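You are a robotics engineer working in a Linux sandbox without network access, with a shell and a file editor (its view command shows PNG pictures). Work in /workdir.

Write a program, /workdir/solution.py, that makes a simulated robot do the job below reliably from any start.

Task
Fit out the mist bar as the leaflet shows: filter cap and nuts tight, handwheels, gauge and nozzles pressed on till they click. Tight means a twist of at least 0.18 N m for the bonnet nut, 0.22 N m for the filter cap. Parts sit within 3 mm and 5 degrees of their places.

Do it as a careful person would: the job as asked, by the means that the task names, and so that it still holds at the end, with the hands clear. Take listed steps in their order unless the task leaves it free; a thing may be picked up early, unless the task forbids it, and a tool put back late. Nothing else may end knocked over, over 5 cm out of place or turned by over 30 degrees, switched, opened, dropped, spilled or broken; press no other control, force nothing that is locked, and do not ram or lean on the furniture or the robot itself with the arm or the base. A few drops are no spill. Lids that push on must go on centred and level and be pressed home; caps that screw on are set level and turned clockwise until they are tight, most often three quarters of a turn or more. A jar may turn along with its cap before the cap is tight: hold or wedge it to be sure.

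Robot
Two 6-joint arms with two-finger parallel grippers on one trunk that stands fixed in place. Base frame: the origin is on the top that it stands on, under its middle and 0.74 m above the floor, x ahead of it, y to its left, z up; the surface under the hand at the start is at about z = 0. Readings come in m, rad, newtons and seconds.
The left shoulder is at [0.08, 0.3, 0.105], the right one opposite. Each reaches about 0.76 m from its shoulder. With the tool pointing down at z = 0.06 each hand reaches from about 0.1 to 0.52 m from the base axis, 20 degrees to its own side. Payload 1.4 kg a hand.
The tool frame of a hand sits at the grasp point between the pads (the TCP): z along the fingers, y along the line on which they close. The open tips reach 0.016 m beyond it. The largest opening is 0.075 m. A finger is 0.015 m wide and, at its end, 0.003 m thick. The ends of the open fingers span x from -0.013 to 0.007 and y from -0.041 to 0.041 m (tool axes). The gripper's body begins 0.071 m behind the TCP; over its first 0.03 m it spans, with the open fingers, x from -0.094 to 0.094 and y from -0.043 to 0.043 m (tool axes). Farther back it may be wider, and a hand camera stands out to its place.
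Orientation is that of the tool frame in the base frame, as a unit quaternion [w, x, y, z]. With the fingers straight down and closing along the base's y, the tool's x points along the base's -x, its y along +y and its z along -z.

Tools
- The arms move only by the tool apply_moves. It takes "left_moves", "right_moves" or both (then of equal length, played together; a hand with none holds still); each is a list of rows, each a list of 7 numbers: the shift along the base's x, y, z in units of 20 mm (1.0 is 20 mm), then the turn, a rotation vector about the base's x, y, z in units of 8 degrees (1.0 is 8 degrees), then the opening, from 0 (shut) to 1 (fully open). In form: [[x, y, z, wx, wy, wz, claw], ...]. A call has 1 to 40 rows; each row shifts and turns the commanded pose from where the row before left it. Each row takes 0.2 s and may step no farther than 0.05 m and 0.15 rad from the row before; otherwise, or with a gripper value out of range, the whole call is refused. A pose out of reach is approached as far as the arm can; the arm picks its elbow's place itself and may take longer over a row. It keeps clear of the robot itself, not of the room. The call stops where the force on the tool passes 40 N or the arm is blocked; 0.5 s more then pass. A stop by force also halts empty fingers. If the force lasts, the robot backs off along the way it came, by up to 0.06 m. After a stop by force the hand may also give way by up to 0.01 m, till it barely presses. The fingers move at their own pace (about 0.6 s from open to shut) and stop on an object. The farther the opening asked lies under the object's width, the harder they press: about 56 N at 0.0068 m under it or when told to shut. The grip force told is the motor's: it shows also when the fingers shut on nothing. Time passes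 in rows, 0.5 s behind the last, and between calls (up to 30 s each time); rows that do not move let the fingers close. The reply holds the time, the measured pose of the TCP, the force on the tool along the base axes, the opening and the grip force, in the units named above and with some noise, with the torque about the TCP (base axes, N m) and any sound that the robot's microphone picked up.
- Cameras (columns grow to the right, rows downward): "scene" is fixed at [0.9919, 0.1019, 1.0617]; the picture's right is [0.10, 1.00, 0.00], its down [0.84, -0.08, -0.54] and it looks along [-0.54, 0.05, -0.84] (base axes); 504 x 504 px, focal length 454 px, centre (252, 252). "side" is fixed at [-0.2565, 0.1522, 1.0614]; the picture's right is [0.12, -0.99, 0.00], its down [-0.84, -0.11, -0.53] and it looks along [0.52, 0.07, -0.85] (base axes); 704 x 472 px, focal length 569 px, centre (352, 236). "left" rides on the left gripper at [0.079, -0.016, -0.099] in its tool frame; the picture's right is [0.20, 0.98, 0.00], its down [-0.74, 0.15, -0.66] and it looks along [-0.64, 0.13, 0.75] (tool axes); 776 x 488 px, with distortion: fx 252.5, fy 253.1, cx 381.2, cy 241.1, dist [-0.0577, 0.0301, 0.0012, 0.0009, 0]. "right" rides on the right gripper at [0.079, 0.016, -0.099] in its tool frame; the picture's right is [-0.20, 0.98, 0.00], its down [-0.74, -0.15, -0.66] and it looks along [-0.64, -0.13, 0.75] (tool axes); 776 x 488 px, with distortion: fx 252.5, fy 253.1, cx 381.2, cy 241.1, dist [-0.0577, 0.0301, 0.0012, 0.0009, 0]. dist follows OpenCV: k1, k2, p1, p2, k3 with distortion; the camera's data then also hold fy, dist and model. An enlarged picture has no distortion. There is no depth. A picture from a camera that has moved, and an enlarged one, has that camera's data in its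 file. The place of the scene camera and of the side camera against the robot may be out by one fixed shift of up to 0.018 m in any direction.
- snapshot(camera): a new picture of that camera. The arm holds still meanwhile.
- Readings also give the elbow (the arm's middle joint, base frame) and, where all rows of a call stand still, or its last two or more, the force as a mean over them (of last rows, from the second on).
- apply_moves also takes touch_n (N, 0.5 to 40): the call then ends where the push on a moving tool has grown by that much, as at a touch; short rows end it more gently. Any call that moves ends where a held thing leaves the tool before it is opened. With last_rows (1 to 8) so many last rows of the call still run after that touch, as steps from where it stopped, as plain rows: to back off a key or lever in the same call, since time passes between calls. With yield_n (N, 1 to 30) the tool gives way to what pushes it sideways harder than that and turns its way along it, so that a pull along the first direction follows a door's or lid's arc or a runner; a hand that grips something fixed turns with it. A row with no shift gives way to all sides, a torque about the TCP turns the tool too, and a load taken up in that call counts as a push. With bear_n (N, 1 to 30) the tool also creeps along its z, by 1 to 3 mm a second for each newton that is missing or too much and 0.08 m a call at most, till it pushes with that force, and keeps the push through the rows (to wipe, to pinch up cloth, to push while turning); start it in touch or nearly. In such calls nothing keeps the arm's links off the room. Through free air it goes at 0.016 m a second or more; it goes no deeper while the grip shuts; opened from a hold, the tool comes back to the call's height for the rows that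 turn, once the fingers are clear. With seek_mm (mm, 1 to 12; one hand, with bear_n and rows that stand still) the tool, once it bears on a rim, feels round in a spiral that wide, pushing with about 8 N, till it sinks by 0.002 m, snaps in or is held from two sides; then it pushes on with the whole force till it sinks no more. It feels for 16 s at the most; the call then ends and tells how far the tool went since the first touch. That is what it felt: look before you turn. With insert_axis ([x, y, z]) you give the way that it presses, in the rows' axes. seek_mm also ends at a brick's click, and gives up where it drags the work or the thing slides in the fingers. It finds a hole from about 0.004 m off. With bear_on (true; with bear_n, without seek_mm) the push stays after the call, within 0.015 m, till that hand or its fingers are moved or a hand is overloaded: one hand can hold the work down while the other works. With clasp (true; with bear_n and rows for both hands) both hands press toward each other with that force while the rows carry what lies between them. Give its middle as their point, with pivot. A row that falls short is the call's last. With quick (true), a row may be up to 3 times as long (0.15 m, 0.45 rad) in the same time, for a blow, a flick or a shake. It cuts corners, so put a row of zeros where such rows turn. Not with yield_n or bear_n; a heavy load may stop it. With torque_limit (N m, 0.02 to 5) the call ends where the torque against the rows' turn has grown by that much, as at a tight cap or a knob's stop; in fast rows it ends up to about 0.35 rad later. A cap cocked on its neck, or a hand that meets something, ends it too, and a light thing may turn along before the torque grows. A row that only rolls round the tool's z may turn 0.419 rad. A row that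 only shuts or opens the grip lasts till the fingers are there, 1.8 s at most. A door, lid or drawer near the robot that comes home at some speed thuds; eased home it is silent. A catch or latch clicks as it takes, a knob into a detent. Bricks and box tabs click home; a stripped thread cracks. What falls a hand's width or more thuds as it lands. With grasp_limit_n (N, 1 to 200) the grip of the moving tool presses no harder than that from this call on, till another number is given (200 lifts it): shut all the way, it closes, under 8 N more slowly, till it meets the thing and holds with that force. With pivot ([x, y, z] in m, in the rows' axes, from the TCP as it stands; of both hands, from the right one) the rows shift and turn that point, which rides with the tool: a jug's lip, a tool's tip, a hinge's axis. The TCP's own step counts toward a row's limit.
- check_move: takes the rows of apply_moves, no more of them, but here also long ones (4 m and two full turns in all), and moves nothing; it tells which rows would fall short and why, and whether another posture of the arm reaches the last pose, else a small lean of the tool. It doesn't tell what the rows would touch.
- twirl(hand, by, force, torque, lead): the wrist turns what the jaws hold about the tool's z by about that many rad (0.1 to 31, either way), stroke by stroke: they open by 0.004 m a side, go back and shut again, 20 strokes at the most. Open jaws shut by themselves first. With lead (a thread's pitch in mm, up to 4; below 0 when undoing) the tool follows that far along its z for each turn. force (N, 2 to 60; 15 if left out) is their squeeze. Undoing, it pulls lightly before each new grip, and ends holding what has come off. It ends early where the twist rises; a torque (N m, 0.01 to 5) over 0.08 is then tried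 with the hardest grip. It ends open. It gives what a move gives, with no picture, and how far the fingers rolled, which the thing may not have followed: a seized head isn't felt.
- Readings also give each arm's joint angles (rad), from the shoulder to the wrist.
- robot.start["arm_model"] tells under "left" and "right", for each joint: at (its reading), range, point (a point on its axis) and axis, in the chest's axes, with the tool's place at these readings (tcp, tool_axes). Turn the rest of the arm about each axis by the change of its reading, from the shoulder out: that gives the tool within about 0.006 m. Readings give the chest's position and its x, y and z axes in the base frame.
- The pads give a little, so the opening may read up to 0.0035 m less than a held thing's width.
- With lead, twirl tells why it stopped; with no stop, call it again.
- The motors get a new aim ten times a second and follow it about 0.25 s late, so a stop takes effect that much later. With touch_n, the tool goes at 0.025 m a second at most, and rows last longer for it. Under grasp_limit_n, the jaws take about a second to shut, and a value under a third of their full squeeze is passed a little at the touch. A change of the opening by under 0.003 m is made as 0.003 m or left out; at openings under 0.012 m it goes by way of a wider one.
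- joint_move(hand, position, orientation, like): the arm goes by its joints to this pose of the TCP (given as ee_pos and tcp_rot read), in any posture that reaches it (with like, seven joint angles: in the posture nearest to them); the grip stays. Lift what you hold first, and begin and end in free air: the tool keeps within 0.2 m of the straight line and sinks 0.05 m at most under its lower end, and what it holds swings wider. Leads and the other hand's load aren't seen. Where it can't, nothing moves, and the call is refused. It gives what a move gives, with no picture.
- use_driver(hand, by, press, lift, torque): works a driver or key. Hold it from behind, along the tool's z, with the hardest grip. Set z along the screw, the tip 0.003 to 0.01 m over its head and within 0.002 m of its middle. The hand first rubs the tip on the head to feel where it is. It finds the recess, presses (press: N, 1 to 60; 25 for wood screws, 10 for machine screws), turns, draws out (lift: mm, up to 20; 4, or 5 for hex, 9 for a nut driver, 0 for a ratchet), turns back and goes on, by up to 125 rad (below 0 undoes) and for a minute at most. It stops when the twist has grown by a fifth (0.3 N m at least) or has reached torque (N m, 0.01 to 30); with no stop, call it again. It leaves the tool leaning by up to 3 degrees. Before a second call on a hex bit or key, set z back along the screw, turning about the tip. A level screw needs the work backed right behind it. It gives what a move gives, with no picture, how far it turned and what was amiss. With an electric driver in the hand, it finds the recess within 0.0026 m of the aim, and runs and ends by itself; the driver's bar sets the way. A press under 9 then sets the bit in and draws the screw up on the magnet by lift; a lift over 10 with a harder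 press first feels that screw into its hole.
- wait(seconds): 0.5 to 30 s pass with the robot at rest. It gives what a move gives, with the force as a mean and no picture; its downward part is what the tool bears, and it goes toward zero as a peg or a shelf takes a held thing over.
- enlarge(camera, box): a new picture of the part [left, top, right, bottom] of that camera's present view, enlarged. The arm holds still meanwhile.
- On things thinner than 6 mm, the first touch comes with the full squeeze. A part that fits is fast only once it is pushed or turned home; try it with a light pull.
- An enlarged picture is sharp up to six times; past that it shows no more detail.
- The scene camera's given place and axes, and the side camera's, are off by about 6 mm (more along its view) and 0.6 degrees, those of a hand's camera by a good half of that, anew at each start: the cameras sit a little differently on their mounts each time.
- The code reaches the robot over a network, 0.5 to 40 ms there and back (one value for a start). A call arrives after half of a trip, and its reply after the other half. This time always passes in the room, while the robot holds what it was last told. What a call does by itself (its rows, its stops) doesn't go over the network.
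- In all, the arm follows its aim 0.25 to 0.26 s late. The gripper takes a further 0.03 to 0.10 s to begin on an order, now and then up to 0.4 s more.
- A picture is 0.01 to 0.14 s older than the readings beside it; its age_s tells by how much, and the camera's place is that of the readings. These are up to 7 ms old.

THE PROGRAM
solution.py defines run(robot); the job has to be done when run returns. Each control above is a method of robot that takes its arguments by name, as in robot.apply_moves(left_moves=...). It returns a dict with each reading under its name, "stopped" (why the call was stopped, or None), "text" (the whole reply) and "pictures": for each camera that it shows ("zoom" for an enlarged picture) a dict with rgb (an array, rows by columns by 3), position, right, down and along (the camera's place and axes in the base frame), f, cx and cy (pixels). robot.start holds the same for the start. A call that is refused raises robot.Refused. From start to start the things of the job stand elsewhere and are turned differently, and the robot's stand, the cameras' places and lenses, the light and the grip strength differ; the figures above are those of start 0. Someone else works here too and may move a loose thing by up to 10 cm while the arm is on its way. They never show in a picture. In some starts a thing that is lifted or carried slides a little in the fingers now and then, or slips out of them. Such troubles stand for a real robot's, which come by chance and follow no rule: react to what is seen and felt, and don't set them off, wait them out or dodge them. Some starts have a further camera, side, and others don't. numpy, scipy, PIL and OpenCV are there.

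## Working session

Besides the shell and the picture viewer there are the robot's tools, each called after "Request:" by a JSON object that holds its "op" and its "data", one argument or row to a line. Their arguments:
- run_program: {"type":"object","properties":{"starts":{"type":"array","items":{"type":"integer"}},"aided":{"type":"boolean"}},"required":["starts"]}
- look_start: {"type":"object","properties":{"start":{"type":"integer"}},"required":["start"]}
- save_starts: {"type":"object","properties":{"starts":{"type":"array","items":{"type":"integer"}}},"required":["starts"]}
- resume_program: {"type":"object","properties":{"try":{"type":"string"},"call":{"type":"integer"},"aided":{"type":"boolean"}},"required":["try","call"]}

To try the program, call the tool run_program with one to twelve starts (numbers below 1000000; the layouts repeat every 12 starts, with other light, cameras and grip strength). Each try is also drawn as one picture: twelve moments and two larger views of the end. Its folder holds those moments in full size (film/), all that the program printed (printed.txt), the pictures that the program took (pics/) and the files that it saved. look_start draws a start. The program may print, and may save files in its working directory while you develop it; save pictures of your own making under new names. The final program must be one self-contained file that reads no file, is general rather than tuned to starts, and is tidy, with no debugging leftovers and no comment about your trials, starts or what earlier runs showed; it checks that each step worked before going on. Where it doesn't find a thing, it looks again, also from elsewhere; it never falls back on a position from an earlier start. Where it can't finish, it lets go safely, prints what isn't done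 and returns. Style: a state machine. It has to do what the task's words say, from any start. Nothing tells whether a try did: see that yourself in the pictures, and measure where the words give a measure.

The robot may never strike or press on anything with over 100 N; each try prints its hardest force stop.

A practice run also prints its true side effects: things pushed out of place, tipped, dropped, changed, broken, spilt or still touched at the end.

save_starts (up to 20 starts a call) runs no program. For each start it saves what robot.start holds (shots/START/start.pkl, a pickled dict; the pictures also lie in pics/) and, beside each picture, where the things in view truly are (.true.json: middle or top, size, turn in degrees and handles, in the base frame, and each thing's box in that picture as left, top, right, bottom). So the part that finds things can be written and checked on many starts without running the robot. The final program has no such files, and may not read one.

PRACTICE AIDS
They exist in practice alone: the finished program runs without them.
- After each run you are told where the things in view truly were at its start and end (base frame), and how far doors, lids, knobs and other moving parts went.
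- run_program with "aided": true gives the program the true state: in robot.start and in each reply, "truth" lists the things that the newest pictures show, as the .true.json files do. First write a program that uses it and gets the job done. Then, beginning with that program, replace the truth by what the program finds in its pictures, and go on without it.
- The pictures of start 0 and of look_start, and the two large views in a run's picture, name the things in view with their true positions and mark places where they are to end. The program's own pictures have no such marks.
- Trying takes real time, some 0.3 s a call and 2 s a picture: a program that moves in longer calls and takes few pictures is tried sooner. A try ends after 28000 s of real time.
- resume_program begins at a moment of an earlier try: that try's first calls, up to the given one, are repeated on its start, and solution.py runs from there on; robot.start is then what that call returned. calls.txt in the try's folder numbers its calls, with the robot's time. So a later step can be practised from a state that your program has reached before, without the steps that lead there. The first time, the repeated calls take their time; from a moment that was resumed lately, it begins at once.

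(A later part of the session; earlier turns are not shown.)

View /workdir/v/m.png

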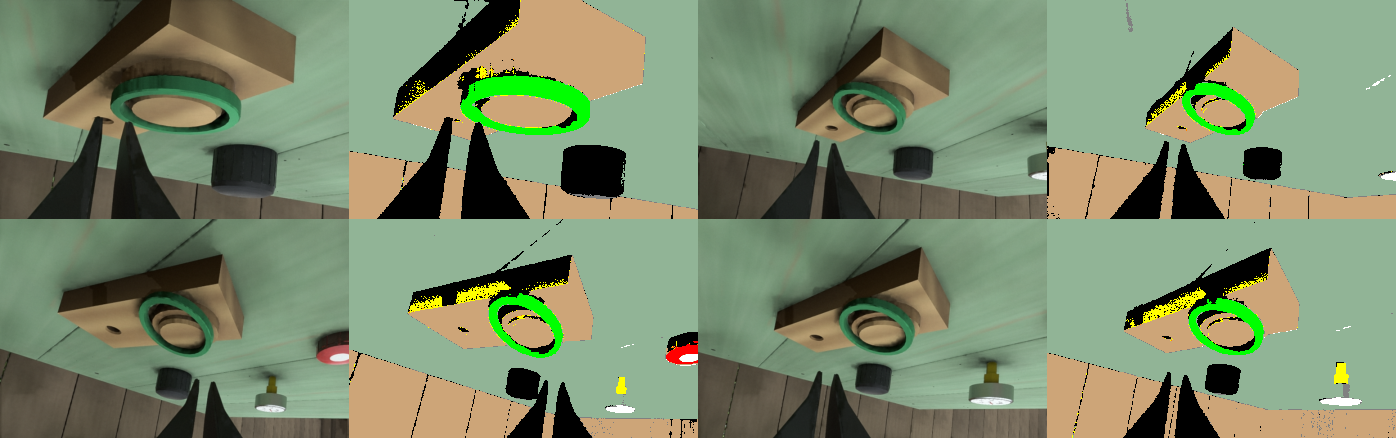

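```bash
cd /workdir; wc -l src/*.py
```

```text
    88 src/a_geom.py
   162 src/b_solids.py
   113 src/c_models.py
   260 src/d_view.py
    79 src/e_kin.py
    98 src/f_room.py
   270 src/g_arm.py
   349 src/h_find.py
    99 src/i_plan.py
   200 src/j_grasp.py
   117 src/k_survey.py
   488 src/l_job.py
  2323 total
```

```bash
cd /workdir; cat src/l_job.py
```

```text
# ---------------------------------------------------------------- the job

SQUEEZE = {SCREEN: 25, RING: 25}
FIRMEST = {"lay": 12, "screw": 4, "press": 32}
TWIST, PITCH = 0.3, 2 * MM


class Job:
    """The state machine. Each state does one thing, checks it, and returns the state to go on with."""

    def __init__(self, robot):
        self.robot, self.scene = robot, Scene(robot)
        self.survey, self.chance = Survey(self.scene), np.random.default_rng(2)
        self.todo, self.undone, self.tries = [list(step) for step in STEPS], [], collections.Counter()
        self.move = self.seat = self.tool = None
        self.slip, self.turned, self.felt = np.eye(4), 0.0, False

    def run(self):
        state = self.look_round
        while state:
            try:
                state = state()
            except self.robot.Refused:
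                state = self.choose if self.may("refusal", 4) else self.finish if state != self.finish else None

    def may(self, what, most):
        """Counts a try at something for the present seat, and tells whether it is still within bounds."""
        self.tries[self.seat, what] += 1
        return self.tries[self.seat, what] <= most

    # ------------------------------------------------------------ what to do next

    def look_round(self):
        if not (self.survey.find_bar() and self.survey.calibrate()):
            return self.look_round if self.may("survey", 1) else self.finish
        for count in range(12):
            if count >= 4 and self.survey.complete():
                break
            self.survey.look_further()
        note('known', count, [(k.name, len(self.scene.all_of(k))) for k in FIXTURES + PARTS if len(self.scene.all_of(k)) != k.count])  #D
        self.scene.floor = 0
        return self.choose

    def choose(self):
        scene = self.scene
        if any(arm.held for arm in scene.arms):
            return self.set_aside
        self.todo = [step for step in self.todo if step]
        if not self.todo:
            return self.finish
        self.seat = max(self.todo[0], key=lambda seat: min(norm((scene.bar @ seat.pose)[:3, 3] - shoulder(side)) for side in SIDES))
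        self.move = plan_move(scene, self.seat, self.chance)
        if self.move is None:
            note('no move for', self.seat.kind.name, [t.middle * 1e3 for t in scene.all_of(self.seat.kind)])  #D
            return self.search
        m = self.move  #D
        note('MOVE', m.thing.kind.name, m.thing.middle * 1e3, m.arm.side, 'tilt', m.pick.grasps.tilt[m.grasp] / DEG, 'h', m.pick.grasps.height[m.grasp] * 1e3, 'skew', m.pick.skew / DEG, 'cost', m.cost, 'seat' if m.seat else 'table', (m.seat or m.put).pose[:3, 3] * 1e3)  #D
        return self.approach if self.may("move", 12) else self.give_up

    def search(self):
        """Looks for a part that is missing, or more closely at those for which there is no grasp."""
        scene, kind = self.scene, self.seat.kind
        if not self.may("search", 16):
            return self.give_up
        count, known = self.tries[self.seat, "search"], scene.all_of(kind)
        if count > 3:
            scene.astray.add(kind)
        if count % 6 == 0:
            scene.unseen = np.maximum(scene.unseen, 0.6)
        self.survey.look_further(np.array([known[count // 2 % len(known)].middle]) if known and count % 2 else None)
        return self.choose

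    def give_up(self):
        """Leaves out the present seat, and what would have to go on top of it."""
        left = [seat for step in self.todo for seat in step if norm(seat.pose[:2, 3] - self.seat.pose[:2, 3]) < MM]
        note('GIVE UP', [seat.kind.name for seat in left])  #D
        self.undone += left
        self.todo = [[seat for seat in step if seat not in left] for step in self.todo]
        return self.choose

    def finish(self):
        for arm in self.scene.arms:
            if arm.held:
                arm.grip(OPEN)
                arm.held = None
            self.park(arm)
        left = self.undone + [seat for step in self.todo for seat in step]
        print("Not done: " + ", ".join(seat.kind.name for seat in left) if left else "All parts are fitted.")

    def park(self, arm):
        return np.abs(arm.joints - PARKED).max() < 0.15 or Room(self.scene, arm).travel(PARKED)

    def hover(self, arm, tool):
        """Takes the tool to a pose by a free way."""
        joints, inside = solve_joints(arm.side, tool)
        return inside > 0 and Room(self.scene, arm).travel(joints, rest=3)

    # ------------------------------------------------------------ picking up

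    def approach(self):
        move = self.move
        self.tool = move.pick.tool(move.grasp)
        self.park(self.scene.other(move.arm))
        move.arm.opening = move.pick.opening
        if self.hover(move.arm, shifted(self.tool, RISE * UP)):
            return self.aim
        move.thing.failures.append((move.arm, self.tool))
        return self.choose

    def aim(self):
        """Measures the part and its neighbours from above it, and checks that the grasp is still a good one."""
        scene, move = self.scene, self.move
        arm, thing, planned = move.arm, move.thing, move.pick.tool(move.grasp)
        for count in range(3):
            view = scene.look(arm, thing.middle, 0.075)
            found = scene.find_again(view, thing)
            shot(view, 'pick', [thing])  #D
            if not found:
                thing.failures.append((arm, planned))
                return self.look_back
            if count == 0:
                scene.notice(view, sure=thing)
            wanted = levelled(thing.pose) @ inverse(move.pick.pose) @ planned
            note('seen', (wanted - planned)[:3, 3] * 1e3, 'blur', thing.blur * 1e3, 'arm off', step_between(shifted(wanted, RISE * UP), arm.pose) * 1e3)  #D
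            if norm(step_between(planned, wanted) * [1, 1, 1, 0.1, 0.1, 0.1]) > 0.012 or not move.pick.allows(scene, thing, wanted):
                return self.choose
            self.tool = arm.unswung(wanted, (0, 0, 0.009))
            if self.tool is not wanted:
                break
            arm.go(shifted(wanted, RISE * UP), rest=3)
        return self.reach_ring if thing.kind is RING else self.reach

    def look_back(self):
        """Looks round for a part that isn't where it was."""
        scene, arm, thing = self.scene, self.move.arm, self.move.thing
        note('NOT THERE')  #D
        thing.blur, thing.sightings = 0.01, 0
        scene.notice(scene.look(arm))
        if thing in scene.loose and len(thing.failures) > 2:
            scene.loose.remove(thing)
        scene.miss(thing.middle)
        self.survey.look_further(np.array([thing.middle]))
        return self.choose

    def reach(self):
        """Brings the open fingers down round the part."""
        arm, above = self.move.arm, shifted(self.tool, 0.8 * RISE * UP)
        arm.follow((arm.line_to(above), 0.012), (arm.line_to(self.tool, above), 0.008))
        note('down', step_between(self.tool, arm.pose) * 1e3)  #D
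        if arm.pose[2, 3] - self.tool[2, 3] > 1.5 * MM:
            arm.dip(np.zeros(3), arm.pose[2, 3] - self.tool[2, 3])
            note('down', step_between(self.tool, arm.pose) * 1e3)  #D
        return self.grasp if arm.pose[2, 3] - self.tool[2, 3] < 3.5 * MM else self.missed

    def reach_ring(self):
        """Brings one fingertip down inside the ring and one outside it, till they stand on what it lies on."""
        scene, move = self.scene, self.move
        arm, ring = move.arm, move.thing
        arm.go(shifted(self.tool, 9.5 * MM * UP), 0.01, rest=3)
        before = ring.middle
        scene.find_again(scene.look(arm, ring.middle, 0.045), ring)
        self.tool = shifted(self.tool, (ring.middle - before) * [1, 1, 0])
        out = unit((carry(self.tool, CORNER) - ring.middle) * [1, 1, 0])
        ground = carry(self.tool, CORNER) + 0.8 * MM * out
        arm.nudge(CORNER, ground + 4.5 * MM * UP, 0.4 * MM)
        arm.dip(CORNER, carry(arm.pose, CORNER)[2] - ground[2] + 2.5 * MM)
        for _ in range(4):
            note('ring tip', (carry(arm.pose, CORNER) - ground) @ np.c_[out, np.cross(UP, out), UP] * 1e3)  #D
            if carry(arm.pose, CORNER)[2] < ground[2] + 1.5 * MM:
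                return self.grasp
            arm.go(shifted(arm.pose, (out - UP) * MM), 0.004, free=False, push=pushing(carry(arm.pose, CORNER), 2.5))
        return self.missed

    def grasp(self):
        """Shuts the fingers, lifts the part and checks that it has come along."""
        scene, move = self.scene, self.move
        arm, thing, grasps, tool = move.arm, move.thing, move.pick.grasps, move.arm.pose
        arm.grip(0, grasp_limit_n=SQUEEZE.get(thing.kind, 50))
        width = grasps.width[move.grasp]
        note('gap', arm.gap * 1e3, 'width', width * 1e3, 'force', arm.reply[arm.side + '_grasp_force'], step_between(tool, arm.pose) * 1e3)  #D
        if abs(arm.gap + 1.2 * MM - width) > min(4 * MM, 0.4 * width):
            return self.missed
        seen, planned, pinch = inverse(tool) @ levelled(thing.pose), grasps.in_tool[move.grasp], grasps.height[move.grasp] * UP
        axis = planned[:3, 2] if move.pick.skew else unit(seen[:3, 2] * [1, 0, 1])
        place = carry(seen, pinch) * [1, 0, 1] + carry(planned, pinch) * [0, 1, 0]
        thing.in_tool = frame(turn_onto(planned[:3, 2], axis) @ planned[:3, :3], place) @ frame(None, -pinch)
        thing.planned, thing.width, arm.held = planned, arm.gap, thing
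        scene.loose.remove(thing)
        arm.go(shifted(arm.pose, RISE * UP), 0.012, free=False)
        self.slip = np.eye(4)
        return self.bring if self.sight() or self.holds() else self.lost

    def holds(self):
        arm = self.move.arm
        return arm.gap > min(0.6 * arm.held.width, 6 * MM)

    def missed(self):
        move = self.move
        note('MISSED')  #D
        move.thing.failures.append((move.arm, self.tool))
        move.arm.grip(move.pick.opening)
        move.arm.go(shifted(move.arm.pose, RISE * UP), 0.012, free=False)
        found = self.scene.find_again(self.scene.look(move.arm, move.thing.middle, 0.075), move.thing)
        if not found:
            self.scene.astray.add(move.thing.kind)
        return self.choose if found else self.look_back

    def lost(self):
        """Looks for a part that has left the fingers."""
        scene, arm, thing = self.scene, self.move.arm, self.move.thing
        note('LOST', arm.gap * 1e3)  #D
        places = np.array([thing.middle, arm.pose[:3, 3]]) * [1, 1, 0]
        arm.held = None
        arm.follow(free=False, rest=0)
        scene.astray.add(thing.kind)
        for place in np.linspace(*places, 4):
            scene.miss(place, 0.16)
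        self.survey.look_further(places[1:])
        self.survey.look_further()
        return self.choose

    # ------------------------------------------------------------ carrying

    def goal(self):
        """The pose in which the held part is to end, as the arm's own readings have it."""
        move = self.move
        return self.slip @ self.scene.bar @ move.seat.pose if move.seat else move.put.pose

    def foot(self):
        """Where the held part's foot is against its goal, and how its axis leans."""
        part = inverse(self.goal()) @ self.move.arm.pose @ self.move.thing.in_tool
        return np.r_[part[:3, 3], part[:2, 2]]

    def tool_for(self, height, like=None):
        """The pose of the tool, near another, that holds the part in line over its goal with its foot so much higher."""
        goal, in_tool = shifted(self.goal(), height * UP), self.move.thing.in_tool
        part = (self.move.arm.pose if like is None else like) @ in_tool
        return frame(turn_onto(part[:3, 2], goal[:3, 2]) @ part[:3, :3], goal[:3, 3]) @ inverse(in_tool)

    def sight(self, seat=None):
        """Measures the held part, and the post of a seat, in one picture. Tells whether the part is there."""
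        scene, move = self.scene, self.move
        points = carry(move.arm.pose @ move.thing.in_tool, move.thing.kind.skin.points)
        if seat:
            points = np.r_[points, [carry(self.goal(), (min(seat.entry - 0.035, 0.03) - seat.home) * UP)]]
        view = scene.look(move.arm, points, 0.014, slip=self.slip)
        seen = self.holds() and scene.see_held(view)
        if seat and scene.see_seat(view, seat):
            self.slip = view.slip
        note('sight', self.foot() * 1e3 if seat else '', truth_of(self))  #D
        return seen

    def slid(self):
        """Tells whether the part sits so differently in the fingers that the way to put it has to be chosen anew."""
        thing = self.move.thing
        return norm(carry(thing.in_tool, thing.kind.middle) - carry(thing.planned, thing.kind.middle)) > 4 * MM or (
            angle_between(thing.in_tool[:3, 2], thing.planned[:3, 2]) > 6 * DEG)

    def bring(self):
        """Carries the part to above its goal."""
        scene, move = self.scene, self.move
        arm, seat, thing = move.arm, move.seat, move.thing
        if not self.may("carry", 24):
            return self.set_aside
        if self.slid():
            room = Room(scene, arm)
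            move.put = seat_station(room, seat) if seat else Station(room, thing.kind, move.put.pose, 0.01)
            move.grasp, thing.planned = 0, thing.in_tool
            note('slid: cost', move.put.best[0])  #D
            if np.isinf(move.put.best[0]):
                return self.set_aside
        self.slip = np.eye(4)
        lift = (move.put.pose - self.goal())[2, 3] + move.put.rise - 3 * MM
        there = self.hover(arm, self.tool_for(lift, move.put.tool(move.grasp)))
        if not self.holds():
            return self.lost
        if not there:
            thing.failures.append((arm, self.tool))
            return self.set_aside
        if not seat:
            return self.put_down
        view = scene.look(arm)
        fit = scene.see_bar(view)
        self.slip = view.slip
        note('bar', fit and round(fit.match, 2), fit and round(fit.points), 'slip', (self.goal() - scene.bar @ seat.pose)[:3, 3] * 1e3)  #D
        return self.align

    def set_aside(self):
        """Chooses a place on the table for a held part that can't go to its goal."""
        scene, move = self.scene, self.move
        arm, thing = move.arm, move.thing
        note('SET ASIDE')  #D
        if not self.may("set aside", 6):
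            return self.finish
        as_held = frame((arm.pose @ thing.in_tool)[:3, :3])
        as_held[2, 3] = MM - carry(as_held, thing.kind.skin.points)[:, 2].min()
        thing.pose = arm.pose @ thing.in_tool
        for rests in (thing.kind.rests, [as_held]):
            places = free_places(scene, thing, rests, self.chance, 30)
            stations = [Station(Room(scene, arm), thing.kind, pose, 0.01) for pose, _ in places]
            move.put = min(stations, key=lambda station: station.best[0], default=move.put)
            if stations and np.isfinite(move.put.best[0]):
                move.seat, move.grasp, thing.planned = None, 0, thing.in_tool
                self.tries[self.seat, "carry"] = 0
                return self.bring
        return self.finish

    def put_down(self):
        """Sets the part on the table."""
        scene, move = self.scene, self.move
        arm, thing = move.arm, move.thing
        self.sight()
        if not self.holds():
            return self.lost
        if self.slid():
            return self.bring
        arm.go(self.tool_for(-0.5 * MM), 0.006, free=False)
        if (arm.pose @ thing.in_tool - self.goal())[2, 3] > MM:
            arm.dip(thing.in_tool[:3, 3], (arm.pose @ thing.in_tool - self.goal())[2, 3])
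        thing.pose = shifted(levelled(move.put.pose), (arm.pose @ thing.in_tool - self.goal())[:3, 3] * [1, 1, 0])
        thing.failures, thing.blur = [], 3 * MM
        scene.loose.append(thing)
        self.let_go()
        if scene.find_again(scene.look(arm, thing.middle, 0.075), thing):
            return self.choose
        scene.astray.add(thing.kind)
        return self.look_back

    def let_go(self):
        arm = self.move.arm
        arm.follow(free=False, rest=0)
        arm.grip(self.move.put.opening)
        arm.held = None
        arm.go(shifted(arm.pose, self.move.put.rise * UP), 0.012, free=False)

    # ------------------------------------------------------------ fitting

    def align(self):
        """Brings the part's foot over the mouth of its seat."""
        move = self.move
        arm, seat, mouth = move.arm, move.seat, move.seat.entry - move.seat.home
        for _ in range(6):
            seen = self.sight(seat)
            if not self.holds():
                return self.lost
            if self.slid() or not seen and not self.may("blind", 3):
                arm.go(shifted(arm.pose, max(seat.over - seat.home + 0.012 - self.foot()[2], 0) * UP), 0.01)
                return self.bring if seen else self.set_aside
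            foot = self.foot()
            off, lean, height = norm(foot[:2]), norm(foot[3:]), foot[2] - mouth
            if seen and off < 3.5 * MM and lean < 2 * DEG and 2 * MM < height < 9 * MM:
                break
            level = mouth + 5 * MM if off < 3.5 * MM or seat.over == seat.entry else max(foot[2], mouth + 5 * MM)
            arm.go(arm.unswung(self.tool_for(level), move.thing.in_tool[:3, 3]), 0.008, rest=3)
        return self.lay_ring if seat.kind is RING else self.enter

    def enter(self):
        """Aims the foot finely and lowers it into the mouth."""
        move = self.move
        arm, seat, foot = move.arm, move.seat, move.thing.in_tool[:3, 3]
        mouth, misses = seat.entry - seat.home, self.tries[self.seat, "enter"]
        aside = 1.5 * MM * (misses > 1) * rot_z(2.4 * misses)[0]
        arm.nudge(foot, carry(self.goal(), (mouth - MM) * UP + aside), 0.5 * MM)
        note('nudged', self.foot() * 1e3)  #D
        for _ in range(2):
            arm.dip(foot, self.foot()[2] - mouth + 5.5 * MM)
            note('dipped', self.foot() * 1e3, 'depth', (mouth - self.foot()[2]) * 1e3)  #D
            if self.foot()[2] < mouth - 2.3 * MM:
                return self.push_home
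        self.sight(seat)  #D
        arm.dip(foot, self.foot()[2] - mouth - 6 * MM)
        if self.may("enter", 12) and misses % 4 < 3:
            return self.align
        arm.go(self.tool_for(move.put.rise), 0.01)
        return self.set_aside

    def lay_ring(self):
        """Hooks the ring's far side over the neck, draws it into the middle and lets it slide down."""
        move = self.move
        arm, seat, ring = move.arm, move.seat, move.thing
        mouth, centre = seat.entry - seat.home, ring.in_tool[:3, 3]
        far = unit((carry(arm.pose, centre) - carry(arm.pose, CORNER)) * [1, 1, 0])
        level = self.tool_for(mouth + 7 * MM)
        pivot = carry(level, CORNER)
        arm.go(frame(rot_vec(np.cross(UP, far) * 4 * DEG), pivot + far * MM) @ shifted(level, -pivot), 0.008, rest=3)
        arm.nudge(centre, carry(self.goal(), mouth * UP) + far * MM, 0.4 * MM)
        note('ring over', self.foot() * 1e3, 'far', far @ self.goal()[:3, :3], truth_of(self))  #D
        arm.dip(CORNER, carry(arm.pose, CORNER)[2] - self.goal()[2, 3] - mouth)
        note('ring down', self.foot() * 1e3, 'tip', (carry(arm.pose, CORNER)[2] - self.goal()[2, 3] - mouth) * 1e3)  #D
        self.sight(seat)  #D
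        arm.nudge(centre, carry(self.goal(), self.foot()[2] * UP), 0.4 * MM)
        self.sight(seat)  #D
        self.let_go()
        ring.pose, self.felt = self.scene.bar @ seat.pose, False
        return self.inspect

    def push_home(self):
        """Takes the part down its seat, and pushes harder while it sticks."""
        arm, seat, force = self.move.arm, self.move.seat, 0
        self.slip = shifted(self.slip, self.goal()[:3, :2] @ self.foot()[:2])
        arm.heard = ""
        for _ in range(30):
            height = self.foot()[2]
            step = 3 * MM if force else np.clip(height - 2 * MM, 4 * MM, 0.012)
            arm.go(self.tool_for(height - step), 0.005, free=False, push=pushing(self.goal()[:3, 3], force))
            note('F', force, self.foot() * 1e3, arm.exerted()[:3], arm.heard)  #D
            force += 4 * (height - self.foot()[2] < 0.4 * step)
            if "snap" in arm.heard or self.foot()[2] < -0.01 or force > FIRMEST[seat.fixing]:
                break
        if seat.fixing == "screw":
            self.turned, self.level = 0.0, self.foot()[2]
            return self.screw
        self.felt = "snap" in arm.heard or seat.fixing == "lay" and self.foot()[2] < 2 * MM
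        return self.release

    def turning(self, angle):
        """The joint angles that turn the tool clockwise about the seat's axis, at the height that the thread gives."""
        axis, level = frame(None, self.goal()[:3, 3]), max(self.level - PITCH * self.turned / (2 * math.pi), 0)
        angles = np.linspace(0, -angle, 2 + int(abs(angle) / (2 * DEG)))
        return solve_joints(self.move.arm.side, axis @ frames(turns(2, angles), np.zeros(3)) @ inverse(axis) @ self.tool_for(level))[0]

    def room_to_turn(self, sign):
        arm, axis = self.move.arm, frame(None, self.goal()[:3, 3])
        tools = axis @ frames(turns(2, -sign * SPINS[1:19]), np.zeros(3)) @ inverse(axis) @ self.tool_for(max(self.foot()[2], 0))
        return SPINS[np.cumprod(tool_costs(Room(self.scene, arm), tools, self.move.put.opening, 0) < 9).sum()]

    def twist(self, angle, pace):
        """Turns the gripped part. Returns how far it went if the twist then reached its limit, or else None."""
        arm, before = self.move.arm, self.move.arm.pose
        played = arm.follow((self.turning(angle), pace), free=False, push=pushing(self.goal()[:3, 3], 3), torque_limit=TWIST)
        went = -step_between(before, arm.pose)[5] if angle < 3 else angle - wrap(angle + step_between(before, arm.pose)[5])
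        self.turned += went
        note('twist', angle / DEG, 'went', went / DEG, 'sum', self.turned / DEG, self.foot() * 1e3, 'read', arm.wrench[5], arm.reply['stopped'], arm.heard, truth_of(self))  #D
        return None if played else went

    def wind_back(self):
        """Takes a new grip on the part, further back."""
        arm = self.move.arm
        arm.follow(free=False, rest=0)
        arm.grip(self.move.put.opening)
        arm.follow((self.turning(-self.room_to_turn(-1)), FAST))
        arm.grip(0, grasp_limit_n=50)

    def screw(self):
        """One stroke, clockwise."""
        if self.room_to_turn(1) < 25 * DEG:
            self.wind_back()
        if not self.holds() or self.turned > 12 * math.pi or not self.may("stroke", 90):
            self.felt = False
            return self.release
        return self.screw if self.twist(self.room_to_turn(1), 0.03) is None else self.tighten

    def tighten(self):
        """Checks with a slow stroke that the part is tight."""
        if self.room_to_turn(1) < 25 * DEG:
            self.wind_back()
        went = self.twist(20 * DEG, 0.01)
        self.felt = went is not None and went < 12 * DEG
        return self.release if self.felt else self.screw

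    def release(self):
        move = self.move
        move.thing.pose = shifted(self.scene.bar @ move.seat.pose, max(self.foot()[2], 0) * UP * (not self.felt))
        self.let_go()
        return self.inspect

    def inspect(self):
        """Looks whether the part sits at its home."""
        scene, move = self.scene, self.move
        seat, thing = move.seat, move.thing
        view = scene.look(move.arm, carry(self.goal(), [(0, 0, thing.kind.height), (0, 0, 0.02 - seat.home)]), 0.03, slip=self.slip)
        scene.loose.append(thing)
        if scene.see_seat(view, seat):
            self.slip = view.slip
        scene.loose.remove(thing)
        seen = scene.see_fitted(view, thing)
        part = inverse(scene.bar @ seat.pose) @ thing.pose
        note('FITTED', thing.kind.name, 'felt', self.felt, 'seen', seen, part[:3, 3] * 1e3, part[:2, 2] / DEG, truth_of(self))  #D
        thing.pose = seat.pose
        scene.fitted.append(thing)
        self.todo[0].remove(seat)
        return self.choose


def run(robot):
    Job(robot).run()
```

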